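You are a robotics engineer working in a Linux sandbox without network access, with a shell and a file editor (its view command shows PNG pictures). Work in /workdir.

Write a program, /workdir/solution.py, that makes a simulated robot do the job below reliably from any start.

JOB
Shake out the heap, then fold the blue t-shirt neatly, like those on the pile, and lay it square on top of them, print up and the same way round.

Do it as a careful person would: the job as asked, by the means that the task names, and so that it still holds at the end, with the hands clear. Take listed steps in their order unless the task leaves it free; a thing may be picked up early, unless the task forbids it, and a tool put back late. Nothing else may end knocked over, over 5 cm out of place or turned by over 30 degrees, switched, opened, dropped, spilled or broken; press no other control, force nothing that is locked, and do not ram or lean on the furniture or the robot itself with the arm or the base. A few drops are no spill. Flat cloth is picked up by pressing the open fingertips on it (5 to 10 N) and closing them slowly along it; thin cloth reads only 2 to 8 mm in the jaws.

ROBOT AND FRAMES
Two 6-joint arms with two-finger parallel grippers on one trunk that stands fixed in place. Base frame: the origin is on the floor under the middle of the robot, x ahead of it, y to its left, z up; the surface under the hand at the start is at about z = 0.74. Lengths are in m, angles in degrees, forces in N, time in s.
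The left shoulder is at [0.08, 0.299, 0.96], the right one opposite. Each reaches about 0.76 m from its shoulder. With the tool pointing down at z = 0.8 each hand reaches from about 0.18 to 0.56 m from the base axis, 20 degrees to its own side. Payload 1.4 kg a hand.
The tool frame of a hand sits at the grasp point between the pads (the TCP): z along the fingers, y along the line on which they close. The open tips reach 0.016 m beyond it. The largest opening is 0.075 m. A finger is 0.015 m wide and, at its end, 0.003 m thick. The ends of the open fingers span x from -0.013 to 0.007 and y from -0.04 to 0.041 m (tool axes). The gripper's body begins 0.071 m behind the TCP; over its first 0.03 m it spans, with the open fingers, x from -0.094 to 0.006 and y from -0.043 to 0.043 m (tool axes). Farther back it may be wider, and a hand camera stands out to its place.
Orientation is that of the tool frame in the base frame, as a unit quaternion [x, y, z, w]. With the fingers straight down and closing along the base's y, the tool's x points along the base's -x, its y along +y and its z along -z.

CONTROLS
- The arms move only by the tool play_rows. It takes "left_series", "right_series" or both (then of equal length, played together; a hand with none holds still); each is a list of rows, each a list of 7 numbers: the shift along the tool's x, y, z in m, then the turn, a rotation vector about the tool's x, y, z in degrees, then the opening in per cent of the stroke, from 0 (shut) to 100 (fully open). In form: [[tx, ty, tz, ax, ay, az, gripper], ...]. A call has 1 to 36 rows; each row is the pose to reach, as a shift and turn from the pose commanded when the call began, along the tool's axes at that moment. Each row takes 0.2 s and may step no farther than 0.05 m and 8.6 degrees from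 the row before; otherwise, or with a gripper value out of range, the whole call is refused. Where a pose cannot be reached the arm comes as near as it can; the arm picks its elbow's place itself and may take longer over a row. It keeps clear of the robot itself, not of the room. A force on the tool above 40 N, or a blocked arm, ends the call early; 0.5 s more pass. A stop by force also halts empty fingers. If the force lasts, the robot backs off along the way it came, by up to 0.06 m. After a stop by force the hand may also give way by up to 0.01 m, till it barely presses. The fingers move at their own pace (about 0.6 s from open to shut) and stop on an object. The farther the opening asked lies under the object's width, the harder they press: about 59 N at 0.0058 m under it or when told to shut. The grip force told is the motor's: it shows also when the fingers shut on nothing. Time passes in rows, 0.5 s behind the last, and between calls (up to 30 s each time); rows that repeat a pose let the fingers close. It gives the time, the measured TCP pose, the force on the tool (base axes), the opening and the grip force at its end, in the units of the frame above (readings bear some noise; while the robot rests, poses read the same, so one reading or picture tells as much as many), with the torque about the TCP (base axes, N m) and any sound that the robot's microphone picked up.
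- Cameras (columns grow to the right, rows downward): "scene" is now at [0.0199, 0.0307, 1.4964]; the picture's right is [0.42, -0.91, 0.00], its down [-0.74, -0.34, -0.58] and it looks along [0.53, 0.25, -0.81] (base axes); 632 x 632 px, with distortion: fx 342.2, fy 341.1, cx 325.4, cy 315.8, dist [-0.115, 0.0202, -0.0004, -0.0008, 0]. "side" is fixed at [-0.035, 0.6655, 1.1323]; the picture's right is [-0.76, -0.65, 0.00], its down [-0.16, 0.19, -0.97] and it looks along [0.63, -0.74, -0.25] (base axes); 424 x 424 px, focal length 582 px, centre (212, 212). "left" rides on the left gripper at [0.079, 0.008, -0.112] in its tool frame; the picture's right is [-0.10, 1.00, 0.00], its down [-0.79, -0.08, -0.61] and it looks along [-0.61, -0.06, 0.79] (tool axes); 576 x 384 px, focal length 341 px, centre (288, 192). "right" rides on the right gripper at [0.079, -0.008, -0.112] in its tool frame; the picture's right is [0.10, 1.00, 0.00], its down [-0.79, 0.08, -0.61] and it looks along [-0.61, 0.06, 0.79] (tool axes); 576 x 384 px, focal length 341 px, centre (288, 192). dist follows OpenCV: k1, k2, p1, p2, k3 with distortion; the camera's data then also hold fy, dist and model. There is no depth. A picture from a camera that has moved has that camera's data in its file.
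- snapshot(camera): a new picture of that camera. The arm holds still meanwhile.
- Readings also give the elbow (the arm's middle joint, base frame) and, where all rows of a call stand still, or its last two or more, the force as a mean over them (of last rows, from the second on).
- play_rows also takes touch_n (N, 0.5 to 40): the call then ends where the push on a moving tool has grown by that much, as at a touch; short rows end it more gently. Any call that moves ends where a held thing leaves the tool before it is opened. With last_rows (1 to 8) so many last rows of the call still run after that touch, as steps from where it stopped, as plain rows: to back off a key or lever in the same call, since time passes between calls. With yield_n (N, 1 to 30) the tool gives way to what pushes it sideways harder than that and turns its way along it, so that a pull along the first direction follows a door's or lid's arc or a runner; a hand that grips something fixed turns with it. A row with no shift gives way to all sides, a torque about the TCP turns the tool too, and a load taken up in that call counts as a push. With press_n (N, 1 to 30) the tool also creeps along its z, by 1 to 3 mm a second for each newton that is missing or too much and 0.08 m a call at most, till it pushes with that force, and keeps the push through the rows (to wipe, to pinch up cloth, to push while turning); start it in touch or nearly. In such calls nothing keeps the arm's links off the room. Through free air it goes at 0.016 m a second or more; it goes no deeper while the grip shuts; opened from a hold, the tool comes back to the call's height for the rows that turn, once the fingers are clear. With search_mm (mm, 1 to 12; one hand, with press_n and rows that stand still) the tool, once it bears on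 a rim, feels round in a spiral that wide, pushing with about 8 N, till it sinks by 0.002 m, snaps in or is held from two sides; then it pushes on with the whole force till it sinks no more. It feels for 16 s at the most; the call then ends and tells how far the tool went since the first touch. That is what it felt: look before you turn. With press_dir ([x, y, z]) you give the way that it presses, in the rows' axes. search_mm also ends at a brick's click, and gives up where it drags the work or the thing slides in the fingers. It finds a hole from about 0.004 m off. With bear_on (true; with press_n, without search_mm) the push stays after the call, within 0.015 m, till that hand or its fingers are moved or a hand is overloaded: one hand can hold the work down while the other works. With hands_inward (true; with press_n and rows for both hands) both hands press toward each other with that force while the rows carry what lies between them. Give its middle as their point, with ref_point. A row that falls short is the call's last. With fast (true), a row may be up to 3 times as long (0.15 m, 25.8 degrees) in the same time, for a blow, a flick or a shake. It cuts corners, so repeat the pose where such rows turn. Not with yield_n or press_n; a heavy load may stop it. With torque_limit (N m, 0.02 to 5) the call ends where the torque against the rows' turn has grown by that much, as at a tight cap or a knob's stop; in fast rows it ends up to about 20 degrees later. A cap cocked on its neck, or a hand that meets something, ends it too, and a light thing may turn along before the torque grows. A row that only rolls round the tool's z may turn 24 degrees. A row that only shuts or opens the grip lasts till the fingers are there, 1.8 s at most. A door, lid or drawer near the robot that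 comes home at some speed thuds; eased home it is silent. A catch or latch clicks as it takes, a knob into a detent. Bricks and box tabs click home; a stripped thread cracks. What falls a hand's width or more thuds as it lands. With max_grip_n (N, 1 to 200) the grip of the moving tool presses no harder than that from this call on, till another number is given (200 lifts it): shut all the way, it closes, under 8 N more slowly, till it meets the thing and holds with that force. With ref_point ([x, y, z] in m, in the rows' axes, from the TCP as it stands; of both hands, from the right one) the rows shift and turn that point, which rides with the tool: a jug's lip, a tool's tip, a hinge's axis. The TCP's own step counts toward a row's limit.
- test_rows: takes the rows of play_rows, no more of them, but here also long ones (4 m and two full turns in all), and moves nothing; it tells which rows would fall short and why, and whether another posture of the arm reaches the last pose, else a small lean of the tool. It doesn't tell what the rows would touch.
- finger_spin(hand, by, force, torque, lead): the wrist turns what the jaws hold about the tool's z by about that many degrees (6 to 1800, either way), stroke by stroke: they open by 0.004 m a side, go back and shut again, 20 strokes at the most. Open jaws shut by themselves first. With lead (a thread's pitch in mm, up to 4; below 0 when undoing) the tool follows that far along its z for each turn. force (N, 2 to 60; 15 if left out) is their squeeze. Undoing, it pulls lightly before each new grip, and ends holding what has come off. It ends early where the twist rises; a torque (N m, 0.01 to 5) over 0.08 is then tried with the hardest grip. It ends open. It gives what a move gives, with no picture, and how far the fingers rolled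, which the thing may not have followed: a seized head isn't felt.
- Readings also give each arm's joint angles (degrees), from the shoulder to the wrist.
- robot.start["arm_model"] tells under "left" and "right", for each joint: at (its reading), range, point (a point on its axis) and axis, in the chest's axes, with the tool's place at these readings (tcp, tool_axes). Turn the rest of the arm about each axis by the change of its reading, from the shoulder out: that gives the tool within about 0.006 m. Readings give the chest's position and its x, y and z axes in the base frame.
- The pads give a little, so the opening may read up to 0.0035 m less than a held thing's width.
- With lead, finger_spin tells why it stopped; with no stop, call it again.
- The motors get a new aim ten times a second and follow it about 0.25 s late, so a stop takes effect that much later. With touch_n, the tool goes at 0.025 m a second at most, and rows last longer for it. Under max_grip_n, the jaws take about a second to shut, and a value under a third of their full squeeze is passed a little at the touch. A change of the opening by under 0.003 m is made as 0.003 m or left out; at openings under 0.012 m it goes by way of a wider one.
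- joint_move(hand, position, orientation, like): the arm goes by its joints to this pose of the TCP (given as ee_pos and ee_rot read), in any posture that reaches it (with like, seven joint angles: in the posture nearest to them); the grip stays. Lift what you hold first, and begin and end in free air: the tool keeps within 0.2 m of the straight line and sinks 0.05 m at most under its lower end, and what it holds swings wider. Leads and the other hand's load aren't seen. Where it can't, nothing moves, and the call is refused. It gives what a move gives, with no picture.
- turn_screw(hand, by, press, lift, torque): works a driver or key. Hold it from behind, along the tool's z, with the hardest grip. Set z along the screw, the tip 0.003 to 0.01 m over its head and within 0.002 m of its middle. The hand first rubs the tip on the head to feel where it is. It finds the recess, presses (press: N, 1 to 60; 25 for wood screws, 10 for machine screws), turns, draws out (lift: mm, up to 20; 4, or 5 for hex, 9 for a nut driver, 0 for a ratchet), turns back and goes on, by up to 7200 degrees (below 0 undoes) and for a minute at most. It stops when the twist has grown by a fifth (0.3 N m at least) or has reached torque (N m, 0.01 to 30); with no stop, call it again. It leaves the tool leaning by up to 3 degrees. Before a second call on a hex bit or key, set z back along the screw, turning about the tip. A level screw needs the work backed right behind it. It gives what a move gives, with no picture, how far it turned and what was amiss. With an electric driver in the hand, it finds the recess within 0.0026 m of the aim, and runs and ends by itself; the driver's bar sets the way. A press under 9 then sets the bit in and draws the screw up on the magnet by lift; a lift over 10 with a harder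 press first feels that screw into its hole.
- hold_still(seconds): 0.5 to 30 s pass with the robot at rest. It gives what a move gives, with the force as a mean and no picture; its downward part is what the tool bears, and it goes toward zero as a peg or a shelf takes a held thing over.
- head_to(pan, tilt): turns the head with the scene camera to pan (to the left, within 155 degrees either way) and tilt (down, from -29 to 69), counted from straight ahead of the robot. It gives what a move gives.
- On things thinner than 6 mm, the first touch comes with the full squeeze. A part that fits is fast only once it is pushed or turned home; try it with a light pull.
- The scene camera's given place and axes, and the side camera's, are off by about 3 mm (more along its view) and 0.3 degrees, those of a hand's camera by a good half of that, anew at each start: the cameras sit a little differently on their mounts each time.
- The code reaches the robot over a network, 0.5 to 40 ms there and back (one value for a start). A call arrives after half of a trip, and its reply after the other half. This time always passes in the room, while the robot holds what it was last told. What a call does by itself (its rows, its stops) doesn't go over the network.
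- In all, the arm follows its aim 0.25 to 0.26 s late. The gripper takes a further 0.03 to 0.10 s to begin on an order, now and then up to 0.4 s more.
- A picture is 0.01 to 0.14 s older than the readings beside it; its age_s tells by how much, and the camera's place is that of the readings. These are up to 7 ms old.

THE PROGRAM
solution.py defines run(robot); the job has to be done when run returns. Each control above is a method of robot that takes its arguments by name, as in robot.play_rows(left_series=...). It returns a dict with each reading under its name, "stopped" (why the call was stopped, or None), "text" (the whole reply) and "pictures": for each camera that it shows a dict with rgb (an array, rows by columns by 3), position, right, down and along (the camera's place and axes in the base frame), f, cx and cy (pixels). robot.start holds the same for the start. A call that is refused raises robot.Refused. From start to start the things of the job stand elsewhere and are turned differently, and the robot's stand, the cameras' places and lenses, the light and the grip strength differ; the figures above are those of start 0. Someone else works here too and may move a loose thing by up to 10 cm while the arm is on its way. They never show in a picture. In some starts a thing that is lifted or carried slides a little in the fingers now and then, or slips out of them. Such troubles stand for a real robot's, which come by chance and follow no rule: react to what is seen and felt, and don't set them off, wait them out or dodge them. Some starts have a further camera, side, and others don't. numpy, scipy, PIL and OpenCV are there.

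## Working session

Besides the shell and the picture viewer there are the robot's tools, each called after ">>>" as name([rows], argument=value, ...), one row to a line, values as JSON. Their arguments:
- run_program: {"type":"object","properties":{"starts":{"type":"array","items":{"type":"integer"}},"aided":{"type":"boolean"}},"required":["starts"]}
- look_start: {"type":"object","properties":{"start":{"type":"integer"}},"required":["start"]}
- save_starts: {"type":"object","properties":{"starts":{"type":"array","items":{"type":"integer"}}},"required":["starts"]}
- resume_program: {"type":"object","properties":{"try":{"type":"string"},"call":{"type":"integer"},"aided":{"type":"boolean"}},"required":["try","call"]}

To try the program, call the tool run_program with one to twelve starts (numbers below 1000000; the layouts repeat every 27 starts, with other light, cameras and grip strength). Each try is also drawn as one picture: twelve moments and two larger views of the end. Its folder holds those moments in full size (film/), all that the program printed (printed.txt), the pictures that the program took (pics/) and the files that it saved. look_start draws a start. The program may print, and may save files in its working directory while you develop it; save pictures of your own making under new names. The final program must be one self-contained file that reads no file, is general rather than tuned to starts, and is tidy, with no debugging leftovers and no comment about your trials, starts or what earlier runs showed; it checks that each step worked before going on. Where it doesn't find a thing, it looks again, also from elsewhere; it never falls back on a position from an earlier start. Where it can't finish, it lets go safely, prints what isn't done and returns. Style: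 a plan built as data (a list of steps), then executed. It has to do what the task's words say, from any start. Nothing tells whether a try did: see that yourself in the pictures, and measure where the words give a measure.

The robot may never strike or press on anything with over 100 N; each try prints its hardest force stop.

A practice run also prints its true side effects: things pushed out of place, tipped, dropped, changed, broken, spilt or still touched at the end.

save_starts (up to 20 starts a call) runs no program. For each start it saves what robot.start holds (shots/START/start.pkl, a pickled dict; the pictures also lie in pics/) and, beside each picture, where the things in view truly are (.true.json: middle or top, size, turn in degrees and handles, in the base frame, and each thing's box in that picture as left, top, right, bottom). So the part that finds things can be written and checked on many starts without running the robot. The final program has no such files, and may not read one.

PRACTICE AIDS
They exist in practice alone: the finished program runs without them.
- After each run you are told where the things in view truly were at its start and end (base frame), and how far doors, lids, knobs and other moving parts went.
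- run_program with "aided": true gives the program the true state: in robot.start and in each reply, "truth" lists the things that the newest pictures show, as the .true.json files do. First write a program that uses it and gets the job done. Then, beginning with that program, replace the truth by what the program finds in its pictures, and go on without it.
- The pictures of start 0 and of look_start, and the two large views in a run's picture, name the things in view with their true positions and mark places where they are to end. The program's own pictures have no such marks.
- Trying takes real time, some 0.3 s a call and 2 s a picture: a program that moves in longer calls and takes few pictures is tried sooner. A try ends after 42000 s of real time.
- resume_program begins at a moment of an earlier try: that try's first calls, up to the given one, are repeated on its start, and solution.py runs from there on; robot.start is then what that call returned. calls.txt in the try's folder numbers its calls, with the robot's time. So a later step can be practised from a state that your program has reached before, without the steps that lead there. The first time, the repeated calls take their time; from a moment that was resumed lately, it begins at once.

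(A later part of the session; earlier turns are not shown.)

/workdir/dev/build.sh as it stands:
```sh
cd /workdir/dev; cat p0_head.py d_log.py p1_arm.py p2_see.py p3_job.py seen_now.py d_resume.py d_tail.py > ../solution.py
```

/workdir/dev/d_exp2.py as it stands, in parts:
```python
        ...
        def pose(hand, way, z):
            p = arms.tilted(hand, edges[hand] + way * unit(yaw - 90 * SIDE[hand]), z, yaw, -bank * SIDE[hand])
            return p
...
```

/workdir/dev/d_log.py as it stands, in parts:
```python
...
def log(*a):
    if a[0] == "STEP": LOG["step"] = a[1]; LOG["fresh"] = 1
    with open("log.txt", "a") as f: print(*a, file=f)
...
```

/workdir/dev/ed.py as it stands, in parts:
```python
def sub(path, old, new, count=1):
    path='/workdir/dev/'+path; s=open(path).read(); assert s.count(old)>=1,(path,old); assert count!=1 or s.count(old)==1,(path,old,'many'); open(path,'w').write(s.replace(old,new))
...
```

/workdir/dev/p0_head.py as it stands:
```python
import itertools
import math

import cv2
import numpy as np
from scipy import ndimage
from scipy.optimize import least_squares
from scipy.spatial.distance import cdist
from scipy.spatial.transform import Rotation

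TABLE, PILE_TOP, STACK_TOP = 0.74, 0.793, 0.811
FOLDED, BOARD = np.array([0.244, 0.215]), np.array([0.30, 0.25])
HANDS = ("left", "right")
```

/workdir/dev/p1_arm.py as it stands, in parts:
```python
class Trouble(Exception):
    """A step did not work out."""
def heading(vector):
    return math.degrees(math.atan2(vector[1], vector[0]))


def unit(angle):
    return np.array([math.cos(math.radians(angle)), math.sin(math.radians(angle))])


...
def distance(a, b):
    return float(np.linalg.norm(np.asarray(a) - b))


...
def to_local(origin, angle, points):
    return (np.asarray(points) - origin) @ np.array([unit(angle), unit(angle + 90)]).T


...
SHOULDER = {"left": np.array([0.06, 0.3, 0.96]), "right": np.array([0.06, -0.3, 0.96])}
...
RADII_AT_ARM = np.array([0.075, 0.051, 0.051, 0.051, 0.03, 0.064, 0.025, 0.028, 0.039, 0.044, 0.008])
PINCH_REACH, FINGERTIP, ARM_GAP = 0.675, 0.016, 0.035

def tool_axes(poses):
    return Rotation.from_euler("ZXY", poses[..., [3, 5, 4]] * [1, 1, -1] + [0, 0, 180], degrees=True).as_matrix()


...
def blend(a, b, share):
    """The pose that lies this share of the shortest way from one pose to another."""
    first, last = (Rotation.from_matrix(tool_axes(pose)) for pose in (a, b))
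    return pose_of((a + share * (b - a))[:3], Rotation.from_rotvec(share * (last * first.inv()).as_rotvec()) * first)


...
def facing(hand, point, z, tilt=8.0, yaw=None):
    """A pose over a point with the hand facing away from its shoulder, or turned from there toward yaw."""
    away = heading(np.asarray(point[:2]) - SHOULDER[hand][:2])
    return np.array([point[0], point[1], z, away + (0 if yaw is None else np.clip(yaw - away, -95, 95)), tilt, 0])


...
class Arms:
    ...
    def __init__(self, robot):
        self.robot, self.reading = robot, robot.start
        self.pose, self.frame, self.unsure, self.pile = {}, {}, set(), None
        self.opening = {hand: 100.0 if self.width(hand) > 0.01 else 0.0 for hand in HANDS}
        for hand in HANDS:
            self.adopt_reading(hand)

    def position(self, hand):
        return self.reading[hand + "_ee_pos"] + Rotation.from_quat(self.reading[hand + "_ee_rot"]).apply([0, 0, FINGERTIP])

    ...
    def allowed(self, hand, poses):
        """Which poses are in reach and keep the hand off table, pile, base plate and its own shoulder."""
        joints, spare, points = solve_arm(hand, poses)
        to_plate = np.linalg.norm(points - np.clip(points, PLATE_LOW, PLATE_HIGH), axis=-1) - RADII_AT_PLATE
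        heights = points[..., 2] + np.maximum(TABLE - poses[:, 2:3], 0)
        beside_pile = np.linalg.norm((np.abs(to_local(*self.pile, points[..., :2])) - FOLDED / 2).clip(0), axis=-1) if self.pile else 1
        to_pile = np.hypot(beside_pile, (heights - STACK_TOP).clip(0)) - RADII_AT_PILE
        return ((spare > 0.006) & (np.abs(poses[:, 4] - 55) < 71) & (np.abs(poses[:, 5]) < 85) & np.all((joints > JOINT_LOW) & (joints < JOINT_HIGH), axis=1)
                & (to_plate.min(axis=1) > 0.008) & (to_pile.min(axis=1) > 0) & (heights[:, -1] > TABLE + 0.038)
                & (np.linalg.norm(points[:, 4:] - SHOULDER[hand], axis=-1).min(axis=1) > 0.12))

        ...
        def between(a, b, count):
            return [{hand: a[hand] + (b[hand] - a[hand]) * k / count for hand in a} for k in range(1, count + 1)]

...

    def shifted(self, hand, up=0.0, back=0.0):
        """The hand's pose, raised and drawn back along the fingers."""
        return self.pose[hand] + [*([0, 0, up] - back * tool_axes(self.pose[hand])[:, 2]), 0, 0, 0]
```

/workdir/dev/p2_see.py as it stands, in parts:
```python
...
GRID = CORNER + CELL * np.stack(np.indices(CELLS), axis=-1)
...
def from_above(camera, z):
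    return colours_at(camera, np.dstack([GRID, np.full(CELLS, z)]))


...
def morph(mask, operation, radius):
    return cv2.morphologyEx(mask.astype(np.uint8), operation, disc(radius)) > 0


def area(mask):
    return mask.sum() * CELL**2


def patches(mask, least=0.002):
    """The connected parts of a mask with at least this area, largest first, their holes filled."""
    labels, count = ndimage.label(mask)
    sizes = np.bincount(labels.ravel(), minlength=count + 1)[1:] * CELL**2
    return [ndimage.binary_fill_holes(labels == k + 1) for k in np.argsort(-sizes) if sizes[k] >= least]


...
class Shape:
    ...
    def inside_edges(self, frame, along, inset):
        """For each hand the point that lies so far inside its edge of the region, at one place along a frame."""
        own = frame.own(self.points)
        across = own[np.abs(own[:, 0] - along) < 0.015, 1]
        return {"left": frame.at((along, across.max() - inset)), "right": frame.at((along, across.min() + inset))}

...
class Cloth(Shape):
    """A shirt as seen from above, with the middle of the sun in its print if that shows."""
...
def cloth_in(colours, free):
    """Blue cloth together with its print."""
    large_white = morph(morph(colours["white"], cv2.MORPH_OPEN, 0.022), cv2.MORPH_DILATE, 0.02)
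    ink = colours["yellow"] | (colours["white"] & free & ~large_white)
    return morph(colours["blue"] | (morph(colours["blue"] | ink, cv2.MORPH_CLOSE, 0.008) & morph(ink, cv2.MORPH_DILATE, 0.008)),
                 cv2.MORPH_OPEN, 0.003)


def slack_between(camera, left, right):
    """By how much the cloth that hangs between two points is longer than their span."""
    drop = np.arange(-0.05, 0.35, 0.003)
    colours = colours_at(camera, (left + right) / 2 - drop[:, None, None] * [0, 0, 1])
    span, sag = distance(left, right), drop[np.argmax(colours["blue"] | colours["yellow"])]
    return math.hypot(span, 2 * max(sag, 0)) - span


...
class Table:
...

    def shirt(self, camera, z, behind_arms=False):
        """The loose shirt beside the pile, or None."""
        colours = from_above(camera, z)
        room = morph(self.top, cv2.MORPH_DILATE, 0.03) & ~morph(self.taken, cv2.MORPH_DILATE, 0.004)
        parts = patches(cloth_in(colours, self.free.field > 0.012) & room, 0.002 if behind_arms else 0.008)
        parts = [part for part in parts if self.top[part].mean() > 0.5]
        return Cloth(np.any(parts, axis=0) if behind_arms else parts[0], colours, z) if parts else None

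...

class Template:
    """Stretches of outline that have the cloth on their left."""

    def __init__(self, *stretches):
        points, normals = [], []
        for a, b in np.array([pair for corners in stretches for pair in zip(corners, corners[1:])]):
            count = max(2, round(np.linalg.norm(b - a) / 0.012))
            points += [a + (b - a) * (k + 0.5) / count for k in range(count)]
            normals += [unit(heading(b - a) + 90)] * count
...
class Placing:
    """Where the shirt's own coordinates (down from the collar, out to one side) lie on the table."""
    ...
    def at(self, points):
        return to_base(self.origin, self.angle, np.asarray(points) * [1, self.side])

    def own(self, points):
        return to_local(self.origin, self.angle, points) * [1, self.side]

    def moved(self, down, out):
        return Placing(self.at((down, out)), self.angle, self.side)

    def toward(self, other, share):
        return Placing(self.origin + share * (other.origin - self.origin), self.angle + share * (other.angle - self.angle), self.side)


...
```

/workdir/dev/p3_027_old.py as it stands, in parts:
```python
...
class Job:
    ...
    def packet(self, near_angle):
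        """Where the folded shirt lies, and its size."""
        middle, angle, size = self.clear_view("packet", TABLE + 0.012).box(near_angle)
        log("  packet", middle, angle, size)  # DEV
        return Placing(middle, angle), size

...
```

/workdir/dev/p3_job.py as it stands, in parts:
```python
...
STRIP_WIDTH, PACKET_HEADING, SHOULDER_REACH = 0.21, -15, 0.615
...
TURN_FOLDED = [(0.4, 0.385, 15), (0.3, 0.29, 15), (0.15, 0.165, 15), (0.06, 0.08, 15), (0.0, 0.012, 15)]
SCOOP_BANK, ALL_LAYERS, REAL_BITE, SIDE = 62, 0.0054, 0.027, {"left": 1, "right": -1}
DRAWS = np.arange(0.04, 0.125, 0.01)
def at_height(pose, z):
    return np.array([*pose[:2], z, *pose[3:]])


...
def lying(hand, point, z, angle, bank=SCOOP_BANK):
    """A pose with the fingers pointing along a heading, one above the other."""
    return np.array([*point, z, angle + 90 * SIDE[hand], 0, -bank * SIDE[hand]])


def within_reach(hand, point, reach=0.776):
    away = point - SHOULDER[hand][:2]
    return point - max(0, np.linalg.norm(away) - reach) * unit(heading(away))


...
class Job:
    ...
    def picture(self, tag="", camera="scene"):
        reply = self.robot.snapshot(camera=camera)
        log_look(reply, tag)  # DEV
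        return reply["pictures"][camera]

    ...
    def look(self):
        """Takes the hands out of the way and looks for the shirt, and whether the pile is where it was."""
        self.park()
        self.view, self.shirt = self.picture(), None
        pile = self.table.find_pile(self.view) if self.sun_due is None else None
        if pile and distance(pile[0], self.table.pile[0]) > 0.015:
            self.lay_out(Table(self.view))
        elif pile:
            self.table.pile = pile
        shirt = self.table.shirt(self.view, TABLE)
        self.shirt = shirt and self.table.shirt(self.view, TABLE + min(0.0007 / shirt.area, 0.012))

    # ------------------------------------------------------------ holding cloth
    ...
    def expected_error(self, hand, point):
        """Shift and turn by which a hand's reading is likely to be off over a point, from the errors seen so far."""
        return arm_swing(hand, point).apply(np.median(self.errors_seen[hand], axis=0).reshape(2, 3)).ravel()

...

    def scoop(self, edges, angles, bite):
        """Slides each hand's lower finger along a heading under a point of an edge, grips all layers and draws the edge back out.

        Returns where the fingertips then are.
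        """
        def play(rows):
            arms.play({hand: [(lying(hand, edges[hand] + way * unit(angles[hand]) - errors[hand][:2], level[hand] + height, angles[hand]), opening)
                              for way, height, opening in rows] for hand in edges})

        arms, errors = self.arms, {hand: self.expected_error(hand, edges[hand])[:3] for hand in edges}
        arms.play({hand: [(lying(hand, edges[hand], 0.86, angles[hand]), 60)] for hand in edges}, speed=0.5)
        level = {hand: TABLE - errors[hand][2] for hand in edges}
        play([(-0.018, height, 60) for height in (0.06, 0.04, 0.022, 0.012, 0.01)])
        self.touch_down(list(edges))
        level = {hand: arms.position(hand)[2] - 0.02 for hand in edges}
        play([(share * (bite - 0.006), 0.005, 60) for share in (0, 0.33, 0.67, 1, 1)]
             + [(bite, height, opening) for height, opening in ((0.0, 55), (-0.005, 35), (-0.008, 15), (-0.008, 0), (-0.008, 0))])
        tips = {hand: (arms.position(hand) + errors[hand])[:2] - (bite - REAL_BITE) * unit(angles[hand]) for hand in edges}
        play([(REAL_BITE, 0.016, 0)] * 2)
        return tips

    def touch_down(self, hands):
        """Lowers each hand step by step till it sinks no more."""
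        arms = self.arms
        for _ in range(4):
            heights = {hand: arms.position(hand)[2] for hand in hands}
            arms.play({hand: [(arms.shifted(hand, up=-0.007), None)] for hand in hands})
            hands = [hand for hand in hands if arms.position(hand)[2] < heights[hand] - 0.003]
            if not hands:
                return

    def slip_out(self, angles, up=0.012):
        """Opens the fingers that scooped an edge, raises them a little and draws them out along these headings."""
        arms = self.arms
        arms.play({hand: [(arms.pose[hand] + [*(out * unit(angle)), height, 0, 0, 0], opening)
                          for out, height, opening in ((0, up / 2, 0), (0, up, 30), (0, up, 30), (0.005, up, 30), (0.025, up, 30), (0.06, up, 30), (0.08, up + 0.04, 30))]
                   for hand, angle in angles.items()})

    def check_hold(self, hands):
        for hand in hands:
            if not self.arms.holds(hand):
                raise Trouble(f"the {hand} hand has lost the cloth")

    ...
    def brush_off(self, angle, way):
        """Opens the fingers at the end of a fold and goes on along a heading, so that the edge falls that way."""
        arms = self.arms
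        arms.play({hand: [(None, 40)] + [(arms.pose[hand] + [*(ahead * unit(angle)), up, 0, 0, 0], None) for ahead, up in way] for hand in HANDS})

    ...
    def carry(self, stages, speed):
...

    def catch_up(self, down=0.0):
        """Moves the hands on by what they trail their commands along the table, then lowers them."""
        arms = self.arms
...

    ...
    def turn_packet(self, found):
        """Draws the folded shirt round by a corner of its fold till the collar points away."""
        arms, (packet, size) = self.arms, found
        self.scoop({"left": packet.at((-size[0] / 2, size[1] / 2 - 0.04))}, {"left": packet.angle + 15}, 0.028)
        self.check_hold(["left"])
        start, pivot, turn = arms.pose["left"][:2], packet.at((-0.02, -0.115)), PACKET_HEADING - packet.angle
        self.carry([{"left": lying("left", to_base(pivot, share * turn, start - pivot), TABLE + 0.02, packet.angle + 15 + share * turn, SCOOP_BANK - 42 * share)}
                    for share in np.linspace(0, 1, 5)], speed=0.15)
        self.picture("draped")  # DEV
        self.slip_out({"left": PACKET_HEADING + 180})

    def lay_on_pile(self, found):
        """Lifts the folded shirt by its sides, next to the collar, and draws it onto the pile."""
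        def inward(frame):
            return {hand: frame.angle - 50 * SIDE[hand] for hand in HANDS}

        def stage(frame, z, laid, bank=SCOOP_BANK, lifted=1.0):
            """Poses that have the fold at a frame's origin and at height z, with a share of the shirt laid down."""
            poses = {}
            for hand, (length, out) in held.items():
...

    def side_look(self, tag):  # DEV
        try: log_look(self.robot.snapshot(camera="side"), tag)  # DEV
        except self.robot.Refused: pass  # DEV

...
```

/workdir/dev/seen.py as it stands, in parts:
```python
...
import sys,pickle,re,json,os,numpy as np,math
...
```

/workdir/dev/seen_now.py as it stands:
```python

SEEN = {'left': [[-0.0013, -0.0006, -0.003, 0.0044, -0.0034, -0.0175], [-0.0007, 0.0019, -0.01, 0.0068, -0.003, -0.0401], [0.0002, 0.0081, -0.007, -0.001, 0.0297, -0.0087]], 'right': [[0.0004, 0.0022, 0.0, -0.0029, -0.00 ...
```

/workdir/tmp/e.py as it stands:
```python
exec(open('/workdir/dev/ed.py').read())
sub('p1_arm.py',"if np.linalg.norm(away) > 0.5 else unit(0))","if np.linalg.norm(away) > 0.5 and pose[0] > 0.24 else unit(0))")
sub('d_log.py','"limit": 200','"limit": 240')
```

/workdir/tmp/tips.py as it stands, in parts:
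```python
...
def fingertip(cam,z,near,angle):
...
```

```bash
cd /workdir && cat dev/ed.py; python3 - <<'E'
exec(open('/workdir/dev/ed.py').read())
sub('p0_head.py','TABLE, PILE_TOP, STACK_TOP = 0.74, 0.793, 0.811','TABLE, PILE_TOP, THICKNESS = 0.74, 0.793, 0.024')
sub('p1_arm.py','(heights - STACK_TOP).clip(0)','(heights - PILE_TOP - 0.018).clip(0)')
sub('p1_arm.py','''    def shifted(self, hand, up=0.0, back=0.0):
        """The hand's pose, raised and drawn back along the fingers."""
        return self.pose[hand] + [*([0, 0, up] - back * tool_axes(self.pose[hand])[:, 2]), 0, 0, 0]''','''    def shifted(self, hand, by=(0, 0), up=0.0, back=0.0):
        """The hand's pose, moved along the table, raised and drawn back along the fingers."""
        return self.pose[hand] + [*([*by, up] - back * tool_axes(self.pose[hand])[:, 2]), 0, 0, 0]''')
sub('p2_see.py','''def slack_between(''','''def fingertip(camera, near, z, angle):
    """The end of a finger that lies on cloth at height z and points along a heading to about this place, or None."""
    colours = from_above(camera, z)
    cloth = cloth_in(colours, False)
    fingers = morph(cloth, cv2.MORPH_CLOSE, 0.025) & morph(~(cloth | colours["green"] | colours["white"]), cv2.MORPH_OPEN, 0.002)
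    for finger in patches(fingers & (np.linalg.norm(GRID - near + 0.025 * unit(angle), axis=-1) < 0.05), 0.00005):
        ahead = GRID[finger] @ unit(angle)
        return GRID[finger][ahead > ahead.max() - 0.004].mean(axis=0)
    return None


def slack_between(''')
between('p2_see.py','    def shirt(self, camera, z, behind_arms=False):','class Template:','''    def shirt(self, camera, z, thickness=0.0, behind_arms=False):
        """The loose shirt beside the pile, with its top at height z and without its sides; or None."""
        colours = from_above(camera, z)
        room = morph(self.top, cv2.MORPH_DILATE, 0.03) & ~morph(self.taken, cv2.MORPH_DILATE, 0.004)
        if thickness:
            room &= cloth_in(from_above(camera, z - 0.8 * thickness), self.free.field > 0.012)
        parts = patches(cloth_in(colours, self.free.field > 0.012) & room, 0.002 if behind_arms else 0.008)
        parts = [part for part in parts if self.top[part].mean() > 0.5]
        return Cloth(np.any(parts, axis=0) if behind_arms else parts[0], colours, z) if parts else None

    def stack(self, camera):
        """The pile together with whatever cloth lies on it, or None."""
        colours = from_above(camera, PILE_TOP + THICKNESS)
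        parts = [part for part in patches(cloth_in(colours, False), 0.02) if area(part & self.board) > 0.01]
        return Cloth(parts[0], colours, PILE_TOP + THICKNESS) if parts else None


''')
sub('p3_job.py','''        self.shirt = shirt and self.table.shirt(self.view, TABLE + min(0.0007 / shirt.area, 0.012))
''','''        if shirt and shirt.area < 0.068:
            self.shirt = self.table.shirt(self.view, TABLE + THICKNESS, THICKNESS) or shirt
        elif shirt:
            self.shirt = self.table.shirt(self.view, TABLE + 0.0007 / shirt.area)
''')
E
grep -n "STACK_TOP" dev/p[0-3]_{head,arm,see,job}.py 2>/dev/null; grep -n "class Template" dev/p2_see.py; grep -A12 "LOOK scooped" runs/035_start181/log.txt | head -5; tail -12 runs/035_start181/log.txt; grep -B22 "LOOK scooped" runs/035_start181/log.txt
```

```text
def sub(path, old, new, count=1):
    path='/workdir/dev/'+path; s=open(path).read(); assert s.count(old)>=1,(path,old); assert count!=1 or s.count(old)==1,(path,old,'many'); open(path,'w').write(s.replace(old,new))
def between(path, a, b, new):
    path='/workdir/dev/'+path; s=open(path).read(); i=s.index(a); j=s.index(b,i) if b else len(s); open(path,'w').write(s[:i]+new+s[j:])
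282:class Template:
  #142 LOOK scooped {'centre': [0.443, 0.098, 0.753], 'top_z': 0.778, 'own_corners': [[0.57, 0.103, 0.748], [0.526, 0.02, 0.75], [0.446, 0.114, 0.745], [0.437, 0.066, 0.754]], 'lies_open': 0.28, 'neck': [0.54, 0.056, 0.75]}
  held {'left': array([0.172, 0.091]), 'right': array([ 0.171, -0.082])}
  #143 t=236.7 real=2488 rows=10
      l [0.434 0.202 1.002] y20 t0 b-62 err=[  2   2 -10] F=[-1 -1 -3] w=6.5
      r [0.383 0.04  1.01 ] y-60 t0 b62 err=[ 0  7 -2] F=[ 0  0 -3] w=6.5
  #154 t=246.4 real=2661 rows=7
      l [ 0.532 -0.123  0.874] y40 t0 b-74 err=[ 5 -1 -3] F=[ 4 -3 -2] w=22.4
      r [ 0.538 -0.473  0.882] y-40 t0 b74 err=[ 9 -8  9] F=[-5 10  2] w=22.4
  #155 LOOK placed held {'centre': [0.465, -0.308, 0.812], 'top_z': 0.851, 'own_corners': [[0.542, -0.25, 0.795], [0.563, -0.353, 0.799], [0.475, -0.293, 0.798], [0.458, -0.33, 0.804]], 'lies_open': 0.25, 'neck': [0.559, -0.323, 0.795]}
  #156 t=249.1 real=2669 rows=8
      l [0.17  0.55  0.965] y60 t5 b0 err=[-1 -2 -2] F=[-2 -6 -4] w=37.4
      r [ 0.17  -0.55   0.965] y-60 t5 b0 err=[ 4 -4 -3] F=[ 2 -4  1] w=38.1
  #157 LOOK final {'centre': [0.465, -0.308, 0.812], 'top_z': 0.851, 'own_corners': [[0.542, -0.25, 0.795], [0.563, -0.353, 0.799], [0.475, -0.293, 0.798], [0.458, -0.33, 0.804]], 'lies_open': 0.25, 'neck': [0.559, -0.323, 0.795]}
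STEP bring the shirt in front of the robot t 249.1
  grips {'right': array([ 0.53 , -0.454])} {'right': array([  0.529,  -0.456,   0.728, -18.142,   8.   ,   0.   ])} 0.035
TIME UP
END 249.1
  #134 t=224.3 real=2371 rows=5
      l [0.17  0.55  0.965] y60 t5 b0 err=[12  2  3] F=[-1 -1 -2] w=37.1
  #135 LOOK packet {'centre': [0.441, 0.102, 0.752], 'top_z': 0.776, 'own_corners': [[0.573, 0.102, 0.748], [0.535, 0.028, 0.75], [0.443, 0.118, 0.745], [0.433, 0.072, 0.751]], 'lies_open': 0.28, 'neck': [0.547, 0.061, 0.746]}
  packet [0.449 0.099] -20.064173571367956 [0.232 0.219] fill 0.96 out 0.004 [-0.052  0.008]
STEP lay it on the pile t 224.3
  #136 t=227.1 real=2374 rows=7
      l [0.522 0.19  0.86 ] y20 t0 b-62 err=[-2  1  1] F=[-6 -2  1] w=45.9
      r [ 0.447 -0.015  0.86 ] y-60 t0 b62 err=[-3  0 -1] F=[-3 -3  4] w=44.9
  #137 t=228.8 real=2375 rows=6
      l [0.513 0.208 0.75 ] y20 t0 b-62 err=[ 1 -1 11] F=[-3  0  5] w=45.9
      r [ 0.436 -0.023  0.758] y-60 t0 b62 err=[-4  2  1] F=[-3 -1  5] w=44.9
  #138 t=229.6 real=2376 rows=1
      l [0.513 0.208 0.743] y20 t0 b-62 err=[ 2 -2 18] F=[-6  0  7] w=45.9
      r [ 0.436 -0.023  0.751] y-60 t0 b62 err=[-5  0  1] F=[-2 -1  5] w=44.9
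  #139 t=230.3 real=2376 rows=1
      r [ 0.436 -0.023  0.744] y-60 t0 b62 err=[-3  1  8] F=[-3 -2  8] w=44.9
  #140 t=233.2 real=2423 rows=10
      l [0.537 0.14  0.733] y20 t0 b-62 err=[ 1  1 13] F=[-7  0  6] w=6.5
      r [0.499 0.013 0.724] y-60 t0 b62 err=[ 2  5 15] F=[-4  0  5] w=6.8
  #141 t=234.1 real=2442 rows=2
      l [0.528 0.166 0.757] y20 t0 b-62 err=[ 1 -6 -7] F=[ 6 -2 -5] w=6.5
      r [ 0.475 -0.     0.748] y-60 t0 b62 err=[ 1  3 -5] F=[ 3  3 -5] w=6.5
  #142 LOOK scooped {'centre': [0.443, 0.098, 0.753], 'top_z': 0.778, 'own_corners': [[0.57, 0.103, 0.748], [0.526, 0.02, 0.75], [0.446, 0.114, 0.745], [0.437, 0.066, 0.754]], 'lies_open': 0.28, 'neck': [0.54, 0.056, 0.75]}
```

```bash
cd /workdir && python3 - <<'E'
exec(open('/workdir/dev/ed.py').read())
sub('p3_job.py','''        if shirt and shirt.area < 0.068:
            self.shirt = self.table.shirt(self.view, TABLE + THICKNESS, THICKNESS) or shirt
        elif shirt:
            self.shirt = self.table.shirt(self.view, TABLE + 0.0007 / shirt.area)
''','''        if shirt and shirt.area > 0.068:
            self.shirt = self.table.shirt(self.view, TABLE + 0.0007 / shirt.area)
        elif shirt and (self.sun_due is None or shirt.area > 0.03):
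            self.shirt = self.table.shirt(self.view, TABLE + THICKNESS, THICKNESS) or shirt
''')
between('p3_job.py','    def scoop(self, edges, angles, bite):','    def check_hold(','''    def scoop(self, edges, angles, bite):
        """Slides each hand's lower finger along a heading under a point of an edge and grips all layers.

        Returns the height at which each hand feels the table.
        """
        def play(rows):
            arms.play({hand: [(lying(hand, edges[hand] + way * unit(angles[hand]) - errors[hand][:2], level[hand] + height, angles[hand]), opening)
                              for way, height, opening in rows] for hand in edges})

        arms, errors = self.arms, {hand: self.expected_error(hand, edges[hand])[:3] for hand in edges}
        arms.play({hand: [(lying(hand, edges[hand], 0.86, angles[hand]), 60)] for hand in edges}, speed=0.5)
        level = {hand: TABLE - errors[hand][2] for hand in edges}
        play([(-0.018, height, 60) for height in (0.065, 0.045, 0.028, 0.02)])
        self.touch_down(list(edges))
        felt = {hand: arms.position(hand)[2] - 0.023 for hand in edges}
        level = {hand: felt[hand] - SCOOP_PRESS[hand] for hand in edges}
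        play([(share * (bite - 0.006), 0.023, 60) for share in (0, 0.33, 0.67, 1, 1)]
             + [(bite, height, opening) for height, opening in ((0.018, 55), (0.013, 35), (0.01, 15), (0.01, 0), (0.01, 0))])
        return felt

    def touch_down(self, hands):
        """Lowers each hand step by step till it sinks no more."""
        arms = self.arms
        for _ in range(5):
            heights = {hand: arms.position(hand)[2] for hand in hands}
            arms.play({hand: [(arms.shifted(hand, up=-0.007), None)] for hand in hands})
            hands = [hand for hand in hands if arms.position(hand)[2] < heights[hand] - 0.003]
            if not hands:
                return

    def slip_out(self, hand, angle, up=0.012):
        """Opens the fingers that scooped an edge, raises them a little and draws them out along a heading."""
        rows = (0, up / 2, 0), (0, up, 30), (0, up, 30), (0.005, up, 30), (0.025, up, 30), (0.06, up, 30), (0.08, up + 0.04, 30)
        self.arms.play({hand: [(self.arms.shifted(hand, out * unit(angle), height), opening) for out, height, opening in rows]})

''')
sub('p3_job.py','''self.slip_out({"left": PACKET_HEADING + 180})''','''self.slip_out("left", PACKET_HEADING + 180)''')
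sub('p3_job.py','''[(arms.pose[hand] + [*(ahead * unit(angle)), up, 0, 0, 0], None) for ahead, up in way]''','''[(arms.shifted(hand, ahead * unit(angle), up), None) for ahead, up in way]''')
sub('p3_job.py','''SCOOP_BANK, ALL_LAYERS, REAL_BITE, SIDE = 62, 0.0054, 0.027, {"left": 1, "right": -1}''','''SIDE = {"left": 1, "right": -1}
SCOOP_BANK, SCOOP_PRESS, ALL_LAYERS = 62, {"left": 0.015, "right": 0.007}, 0.0051''')
between('p3_job.py','    def lay_on_pile(self, found):','    def side_look(','''    def landmarks(self, angles, level):
        """Where the sun and the fingertips are seen on the folded shirt while it lies at a level, and the picture."""
        view = self.picture("placed held" if level > TABLE else "scooped")
        return view, {hand: fingertip(view, self.arms.position(hand)[:2], level + 0.012, angle) for hand, angle in angles.items()}

    def lay_on_pile(self, found):
        """Lifts the folded shirt by its sides, next to the collar, and draws it onto the pile."""
        def inward(frame):
            return {hand: frame.angle - 50 * SIDE[hand] for hand in HANDS}

        def stage(frame, height, laid, bank=SCOOP_BANK, lifted=1.0):
            """Poses that have the fold at a frame's origin and so high over the table, with a share of the shirt laid down."""
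            poses = {}
            for hand, (length, out) in held.items():
                point = within_reach(hand, frame.at(laid * ((length, 0) - missed[hand]) + (1 - laid) * ((-0.025, 0) - missed["fold"]) + (0, out)))
                z = felt[hand] + height + 0.018 + (length - 0.01) * (1 - laid**1.4)
                poses[hand] = lying(hand, point, z, inward(frame)[hand], bank)
                if far and hand == "right":  # stretched out, this hand holds its edge upright
                    poses[hand] = blend(poses[hand], facing(hand, point + 0.02 * laid * unit(frame.angle + 135), z + 0.06 * laid, 80 - 18 * laid) + [0, 0, 0, 12, 0, 15], lifted)
            return poses

        arms, (packet, size), pile, rise = self.arms, found, Placing(*self.table.pile), PILE_TOP - TABLE
        goal = pile.moved(-size[0] / 2, 0)
        corner = goal.at((0.175, -0.09))
        far = distance(corner, SHOULDER["right"][:2]) > 0.68
        goal.origin += (within_reach("right", corner) - corner).clip(-0.01, 0.01)
        start = packet.moved(-size[0] / 2, 0)
        felt = self.scoop(self.shirt.inside_edges(start, 0.155 - 0.01 * self.scoops, 0), inward(start), 0.05 + 0.006 * self.scoops)
        self.carry([{hand: at_height(arms.shifted(hand, 0.02 * unit(start.angle + 90 * SIDE[hand])), felt[hand] + 0.016) for hand in HANDS}] * 2, speed=0.2)
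        if min(map(arms.width, HANDS)) < ALL_LAYERS - 0.0006 * self.scoops:
            self.picture("scooped")  # DEV
            self.scoops = min(self.scoops + 1, 3)
            for hand in HANDS:
                self.slip_out(hand, start.angle + 90 * SIDE[hand])
            raise Trouble("the fingers do not catch all layers")
        view, tips = self.landmarks(inward(start), TABLE + 0.003)
        sun = start.own(self.shirt.sun)
        start = start.moved(*(start.own(self.table.shirt(view, TABLE + THICKNESS, behind_arms=True).sun) - sun))
        held, missed = {hand: start.own(arms.position(hand)[:2]) + (0.004, 0) for hand in HANDS}, dict.fromkeys([*HANDS, "fold"], np.zeros(2))
        due = {hand: start.own(tips[hand]) + (0.004, 0) for hand in HANDS if tips[hand] is not None and not (far and hand == "right")}
        log("  held", held, "due", due, "sun", sun, "moved", start.own(packet.at((-size[0] / 2, 0))), felt)  # DEV
        self.carry([stage(start, 0, laid, lifted=1 - laid) for laid in (1, 0.7, 0.4)] + [stage(start.moved(0.09, 0), rise + 0.03, 0)], speed=0.2)
        self.bare_pile, self.sun_due = self.table.stack(self.view), goal.at(sun)
        self.carry([stage(start.moved(0.09, 0).toward(goal, share), rise + 0.03, 0) for share in (0.33, 0.67, 0.9, 1, 1)], speed=0.2)
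        for landing in range(3):
            self.check_hold(HANDS)
            self.picture("hanging")  # DEV
            self.carry([stage(goal, rise + 0.012 * laid, laid, SCOOP_BANK + 12 * laid) for laid in np.linspace(0, 1, 7)], speed=0.18)
            self.catch_up(down=0.016)
            self.touch_down(["left"] if far else list(HANDS))
            view, tips = self.landmarks(inward(goal), PILE_TOP)
            off = {hand: goal.own(tips[hand]) - due[hand] if hand in due and tips[hand] is not None else np.zeros(2) for hand in HANDS}
            off["fold"] = 1.4 * (goal.own(self.table.stack(view).sun) - sun) - 0.2 * sum(off.values())
            log("  off", {k: (v * 1000).round() for k, v in off.items()})  # DEV
            self.side_look("placed held")  # DEV
            if np.abs(list(off.values())).max() < 0.008 + 0.004 * landing or landing == 2:
                break
            self.carry([{hand: arms.shifted(hand, up=0.03) for hand in HANDS}] + [stage(goal, rise + 0.02, laid) for laid in (0.7, 0.4, 0.1)], speed=0.2)
            missed = {part: missed[part] + off[part].clip(-0.025, 0.025) for part in off}
            self.carry([stage(goal, rise + 0.03, 0)] * 3, speed=0.2)
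        for hand in reversed(HANDS):
            self.slip_out(hand, goal.angle + 90 * SIDE[hand], up=0.022 + arms.position(hand)[2] - arms.pose[hand][2])
            self.picture("placed held")  # DEV
        self.side_look("placed held")  # DEV

''')
E
python3 dev/seen.py 035_start181 135; sh dev/build.sh; python3 dev/mock2.py 0,8 pile 2>&1 | tail -30; cat dev/mock2.py | head -70
```

```text
{'left': array([ 0.004, -0.001,  0.   , -0.002, -0.026,  0.014]), 'right': array([-0.005,  0.003, -0.01 ,  0.048,  0.   , -0.031])}
survey ok 2s cpu0.5 d0 a6 g35 | far ok 15s cpu0.2 d0 a27 g35 | near ok 15s cpu0.2 d0 a13 g35 | closer ok 9s cpu0.1 d0 a3 g35 | half ok 24s cpu0.3 d0 a19 g34 | turn ok 17s cpu0.1 d0 a6 g35 | pile ok 55s cpu1.4 d15 a10 g35 | 
    r [  0.57  -0.38   0.79 -35.34   0.    74.  ] [ 0.  0.  0.  6.  0. -6.] 0.141
    r [  0.57  -0.38   0.77 -29.34   0.    68.  ] [0.    0.    0.015 0.    0.    0.   ] 0.143
    r [  0.57  -0.38   0.76 -29.34   0.    50.  ] [0.    0.    0.015 0.    0.    0.   ] 0.144
    r [  0.57  -0.38   0.79 -35.34   0.    74.  ] [ 0.  0.  0.  6.  0. -6.] 0.141
    r [  0.57  -0.38   0.77 -29.34   0.    68.  ] [0.    0.    0.015 0.    0.    0.   ] 0.143
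    r [  0.57  -0.38   0.76 -29.34   0.    50.  ] [0.    0.    0.015 0.    0.    0.   ] 0.144
    r [  0.57  -0.38   0.79 -35.34   0.    74.  ] [ 0.  0.  0.  6.  0. -6.] 0.141
    r [  0.57  -0.38   0.77 -29.34   0.    68.  ] [0.    0.    0.015 0.    0.    0.   ] 0.143
    r [  0.57  -0.38   0.76 -29.34   0.    50.  ] [0.    0.    0.015 0.    0.    0.   ] 0.144
    r [  0.58  -0.44   0.79 -29.34   0.    50.  ] [ 0.  0.  0. -6.  6.  0.] 0.206
    r [  0.58  -0.46   0.83 -29.34   0.    50.  ] [ 0.  0.  0. -6.  6.  6.] 0.238
LAYOUT 0 flat [0.46 0.38] -88.0 down [0.51 0.35] -76.0 strip [0.41 0.33] -76.0 pile [ 0.5 -0.3] 5
survey ok 2s cpu0.5 d0 a6 g35 | far ok 17s cpu0.9 d30 a60 g35 | near ok 16s cpu0.5 d0 a51 g35 | closer ok 9s cpu0.1 d0 a9 g35 | half ok 24s cpu0.3 d0 a30 g35 | turn ok 16s cpu0.1 d0 a6 g35 | pile ok 59s cpu1.8 d30 a19 g35 | 
    r [ 0.3   0.13  0.87 44.64 69.64 43.94] [  0.   0.   0.  12. -12.   0.] 0.138
    r [ 0.79 -0.15  0.84 23.41 62.   15.  ] [ 0.    0.    0.03 -6.    6.    0.  ] 0.136
    r [ 0.79 -0.15  0.86 17.41 68.   15.  ] [0.    0.    0.015 0.    0.    0.   ] 0.145
    r [ 0.79 -0.15  0.84 23.41 62.   15.  ] [ 0.    0.    0.03 -6.    6.    0.  ] 0.136
    r [ 0.79 -0.15  0.86 17.41 68.   15.  ] [0.    0.    0.015 0.    0.    0.   ] 0.145
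    r [ 0.79 -0.15  0.84 23.41 62.   15.  ] [ 0.    0.    0.03 -6.    6.    0.  ] 0.136
    r [ 0.79 -0.15  0.86 17.41 68.   15.  ] [0.    0.    0.015 0.    0.    0.   ] 0.145
    r [ 0.82 -0.2   0.9  17.41 68.   15.  ] [ 0.     0.     0.015 -6.    12.     0.   ] 0.205
    r [ 0.83 -0.22  0.94 17.41 68.   15.  ] [ 0.  0.  0. -6. 18.  0.] 0.220
LAYOUT 8 flat [0.36 0.45] -72.0 down [0.43 0.44] -68.0 strip [0.36 0.38] -68.0 pile [ 0.7  -0.13] 33
"""Kinematic stand-in with synthetic pictures: runs every step of the plan."""
import sys,pickle,glob,json,os,numpy as np,cv2,time
from scipy.spatial.transform import Rotation as Rot
sys.path.insert(0,'/workdir/dev')
def loadcam(p):
    cam=json.load(open(p.replace('.png','.json'))); cam={k:(np.array(v) if isinstance(v,list) else v) for k,v in cam.items()}; cam['rgb']=cv2.imread(p)[...,::-1].copy(); return cam
class Mock:
    class Refused(Exception): pass
    def __init__(s,start,pic):
        s.start=pickle.load(open(f'/workdir/shots/{start}/start.pkl','rb')); s.r={k:v for k,v in s.start.items() if k!='pictures'}; s.pic=pic; s.r['stopped']=None; s.r['text']=''
    def play_rows(s,fast=False,**kw):
        n=0
        for h in ('left','right'):
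            rows=kw.get(h+'_series')
            if not rows: continue
            assert 1<=len(rows)<=36; n=len(rows); prev=np.zeros(7); k=3 if fast else 1
            for r in rows:
                r=np.array(r); assert np.linalg.norm(r[:3]-prev[:3])<=0.05*k,(r,prev)
                a=np.degrees((Rot.from_rotvec(prev[3:6],degrees=True).inv()*Rot.from_rotvec(r[3:6],degrees=True)).magnitude()); assert a<=8.6*k,(a,r,prev); prev=r
            R=Rot.from_quat(s.r[h+'_ee_rot']); s.r[h+'_ee_pos']=list(np.array(s.r[h+'_ee_pos'])+R.apply(r[:3])); s.r[h+'_ee_rot']=list((R*Rot.from_rotvec(r[3:6],degrees=True)).as_quat())
            s.r[h+'_gripper_width']=max(0.006,r[6]*0.00075)
        s.r['time']=round(s.r['time']+0.2*n+0.6,1)
        return dict(s.r,pictures={})
    def joint_move(s,hand,position,orientation):
        s.r[hand+'_ee_pos']=position; s.r[hand+'_ee_rot']=orientation; return dict(s.r,pictures={})
    def head_to(s,**kw): return dict(s.r,pictures={})
    def hold_still(s,**kw): return dict(s.r,pictures={})
    def snapshot(s,camera):
        if camera=='side': raise s.Refused()
        return dict(s.r,pictures={camera:loadcam(s.pic)})
if __name__=='__main__':
    src=open('/workdir/solution.py').read()
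    os.makedirs('/workdir/tmp/mock',exist_ok=True); os.chdir('/workdir/tmp/mock')
    if os.path.exists('log.txt'): os.remove('log.txt')
    g={}; exec(compile(src,'/workdir/solution.py','exec'),g)
    class Fake:
        def __init__(s,st):
            GRID=g['GRID']; t=[t for f in glob.glob(f'/workdir/shots/{st}/pics/*.true.json') for t in json.load(open(f))['things'] if t['name']=='folded blue t-shirt' and t['centre'][2]>0.775]
            s.pile=(np.array(t[0]['centre'][:2]),(t[0]['yaw']+90+90)%180-90) if t else (np.array([0.725,-0.13]),45.)
            rot=st in (8,13,15,23,25)
            s.top=((GRID.sum(-1)>0.31)&(GRID.sum(-1)<1.15)&(GRID[...,0]>0.18)) if rot else ((GRID[...,0]>(0.26 if s.pile[0][0]>0.46 else 0.21))&(GRID[...,0]<0.8)&(abs(GRID[...,1]-0.03)<0.55))
            s.top_depth=g['Shape'](s.top).depth
            s.free=g['Shape'](s.top&~np.all(np.abs(g['to_local'](*s.pile,GRID)+[0.008,0])<g['BOARD']/2+0.004,axis=-1))
        def find_pile(s,cam): return s.pile
    RealTable=g['Table']
    for st in map(int,sys.argv[1].split(',')):
        pic=f'/workdir/keep/survey/{st}.png'
        g['Table']=RealTable if os.path.exists(pic) else (lambda cam:Fake(st))
        if not os.path.exists(pic): pic=f'/workdir/shots/{st}/pics/000_scene.png'
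        g['LOG']['limit']=1e9
        job=g['Job'](g['Counting'](Mock(st,pic)))
        def synth(poly,frame,up=True,sun=None):
            m=np.zeros(g['CELLS'],np.uint8); P=((frame.at(np.array(poly))-g['CORNER'])/g['CELL'])[:,::-1].round().astype(np.int32); cv2.fillPoly(m,[P],1)
            sh=g['Shape'](m>0); sh.sun=frame.at(sun or g['SUN']) if up else None; sh.sun_area=0.006*up; sh.marks={}; g['reading_error']=lambda *a:np.zeros(6); job.table.shirt=lambda cam,z=0,behind_arms=0:sh; job.shirt=sh; return sh
        half=[g[k] for k in ('BACK_NECK','COLLAR','SEAM','CUFF_TOP','CUFF_LOW','ARMPIT','HEM')]
        full=half+[(a,-b) for a,b in half[::-1]]
        DEV=[]
        orig=job.arms.resolved
        def spy(w):
            p,gap=orig(w)
            for h in w: DEV.append((h[0],np.linalg.norm((p[h]-w[h])[:3]),np.linalg.norm((p[h]-w[h])[3:]),gap,np.array(w[h]),p[h]))
            return p,gap
        job.arms.resolved=spy
        def step(name,f):
            t=time.process_time(); t0=job.arms.reading['time']; g['log']('STEP',name); DEV.clear()
            try: f(); res='ok'
            except g['Trouble'] as e: res='TROUBLE '+str(e)
            job.let_go()
            print(name,res,'%.0fs cpu%.1f'%(job.arms.reading['time']-t0,time.process_time()-t),'d%.0f a%.0f g%.0f'%(1000*max(d[1] for d in DEV),max(d[2] for d in DEV),1000*min(d[3] for d in DEV)) if DEV else '',end=' | ',flush=True)
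            if name in sys.argv[2:]:
```

```bash
cd /workdir && python3 - <<'E'
exec(open('/workdir/dev/ed.py').read())
sub('p1_arm.py','''        heights = points[..., 2] + np.maximum(TABLE - poses[:, 2:3], 0)
        beside_pile = np.linalg.norm((np.abs(to_local(*self.pile, points[..., :2])) - FOLDED / 2).clip(0), axis=-1) if self.pile else 1
''','''        beside_pile = np.linalg.norm((np.abs(to_local(*self.pile, points[..., :2])) - FOLDED / 2).clip(0), axis=-1)
        heights = points[..., 2] + (np.where(beside_pile[:, 6:7] < 0.015, PILE_TOP + 0.012, TABLE) - poses[:, 2:3]).clip(0)
''')
sub('p1_arm.py','self.pose, self.frame, self.unsure, self.pile = {}, {}, set(), None','self.pose, self.frame, self.unsure, self.pile = {}, {}, set(), NO_PILE')
sub('p1_arm.py','PINCH_REACH, FINGERTIP, ARM_GAP = 0.675, 0.016, 0.035','PINCH_REACH, FINGERTIP, ARM_GAP, NO_PILE = 0.675, 0.016, 0.035, (np.array([9.0, 0.0]), 0)')
sub('p2_see.py','''def slack_between(''','''def sun_near(camera, near, z):
    """The middle of the print's sun on cloth at height z."""
    for sun in patches(from_above(camera, z)["yellow"] & (np.linalg.norm(GRID - near, axis=-1) < 0.1)):
        return GRID[sun].mean(axis=0)
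    raise Trouble("the print is not in sight")


def slack_between(''')
between('p3_job.py','    def landmarks(','    def lay_on_pile(','''    def landmarks(self, frame, level, angles):
        """Where in a frame the sun and the fingertips are seen, while the folded shirt is held and lies at a level."""
        view = self.picture("placed held" if level > TABLE else "scooped")
        seen = {hand: fingertip(view, self.arms.position(hand)[:2], level + 0.012, angle) for hand, angle in angles.items()}
        seen["sun"] = sun_near(view, frame.at((0.065, 0)), level + THICKNESS)
        return {part: frame.own(place) for part, place in seen.items() if place is not None}

''')
sub('p3_job.py','''((-0.025, 0) - missed["fold"])''','''((-0.025, 0) - missed["sun"])''')
between('p3_job.py','        view, tips = self.landmarks(inward(start)','        self.carry([stage(start, 0, laid','''        sun, seen = start.own(self.shirt.sun), self.landmarks(start, TABLE, {"left": inward(start)["left"]} if far else inward(start))
        start, due = start.moved(*(seen["sun"] - sun)), {part: place - seen["sun"] + sun for part, place in seen.items()}
        held, missed = {hand: start.own(arms.position(hand)[:2]) for hand in HANDS}, dict.fromkeys([*HANDS, "sun"], np.zeros(2))
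        log("  held", held, "due", due, "moved", seen["sun"] - sun, felt)  # DEV
''')
between('p3_job.py','            view, tips = self.landmarks(inward(goal)','            log("  off"','''            seen = self.landmarks(goal, PILE_TOP, inward(goal))
            off = {part: seen[part] - due[part] if part in seen and part in due else np.zeros(2) for part in missed}
            off["sun"] = 1.4 * off["sun"] - 0.2 * (off["left"] + off["right"])
''')
sub('p3_job.py','goal = pile.moved(-size[0] / 2, 0)','goal = pile.moved(0.002 - size[0] / 2, 0)')
E
sed -i 's/job.table.shirt=lambda cam,z=0,behind_arms=0:sh/job.table.shirt=lambda cam,z=0,t=0,behind_arms=0:sh; g["sun_near"]=lambda c,n,z:n/' dev/mock2.py
sh dev/build.sh; python3 dev/mock2.py 0,8 pile 2>&1 | tail -30
```

```text
survey ok 2s cpu0.5 d0 a6 g35 | far ok 15s cpu0.2 d0 a27 g35 | near ok 15s cpu0.2 d0 a13 g35 | closer ok 9s cpu0.1 d0 a3 g35 | half ok 24s cpu0.3 d0 a19 g34 | turn ok 17s cpu0.1 d0 a6 g35 | pile ok 32s cpu0.6 d0 a6 g35 | 
LAYOUT 0 flat [0.46 0.38] -88.0 down [0.51 0.35] -76.0 strip [0.41 0.33] -76.0 pile [ 0.5 -0.3] 5
survey ok 2s cpu0.4 d0 a6 g35 | far ok 17s cpu0.9 d30 a60 g35 | near ok 16s cpu0.5 d0 a51 g35 | closer ok 9s cpu0.1 d0 a9 g35 | half ok 24s cpu0.3 d0 a30 g35 | turn ok 16s cpu0.1 d0 a6 g35 | pile ok 35s cpu0.7 d30 a19 g35 | 
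    r [ 0.3   0.13  0.86 44.9  69.71 43.96] [  0.   0.   0.  12. -12.   0.] 0.138
    r [ 0.79 -0.15  0.84 23.42 62.   15.  ] [ 0.    0.    0.03 -6.    6.    0.  ] 0.135
    r [ 0.79 -0.15  0.86 17.42 68.   15.  ] [0.    0.    0.015 0.    0.    0.   ] 0.139
    r [ 0.82 -0.2   0.9  17.42 68.   15.  ] [ 0.     0.     0.015 -6.    12.     0.   ] 0.192
    r [ 0.83 -0.22  0.94 17.42 68.   15.  ] [ 0.  0.  0. -6. 18.  0.] 0.214
LAYOUT 8 flat [0.36 0.45] -72.0 down [0.43 0.44] -68.0 strip [0.36 0.38] -68.0 pile [ 0.7  -0.13] 33
```

>>> resume_program(try="035_start181", call=135, aided=true)

```text
start 181: the program ran to its end; ended at 266 s after 29 calls; force stops 0; side effects: none; picture: runs/036_start181/film.png
truly, at the start (base frame, m): blue t-shirt middle [0.5, 0.278, 0.775], its own corners (two of the hem, then the upper outer ends) [[0.496, 0.198, 0.742], [0.477, 0.274, 0.741], [0.598, 0.295, 0.741], [0.427, 0.218, 0.743]], the middle of its top edge [0.553, 0.37, 0.741], 17% lying open; folded blue t-shirt middle [0.465, -0.294, 0.783], turned -89.0 degrees; folded blue t-shirt middle [0.459, -0.289, 0.762], turned -91.0 degrees; shirt board middle [0.455, -0.293, 0.746], turned -90.0 degrees
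truly, at the end (base frame, m): blue t-shirt middle [0.457, 0.084, 0.752], its own corners (two of the hem, then the upper outer ends) [[0.589, 0.066, 0.748], [0.526, -0.017, 0.749], [0.46, 0.099, 0.745], [0.446, 0.052, 0.752]], the middle of its top edge [0.556, 0.025, 0.748], 29% lying open; folded blue t-shirt middle [0.466, -0.305, 0.783], turned -87.0 degrees; folded blue t-shirt middle [0.459, -0.294, 0.762], turned -90.0 degrees; shirt board middle [0.454, -0.294, 0.746], turned -90.0 degrees
Could not lay it on the pile: the fingers do not catch all layers.
Could not lay it on the pile: the fingers do not catch all layers.
```

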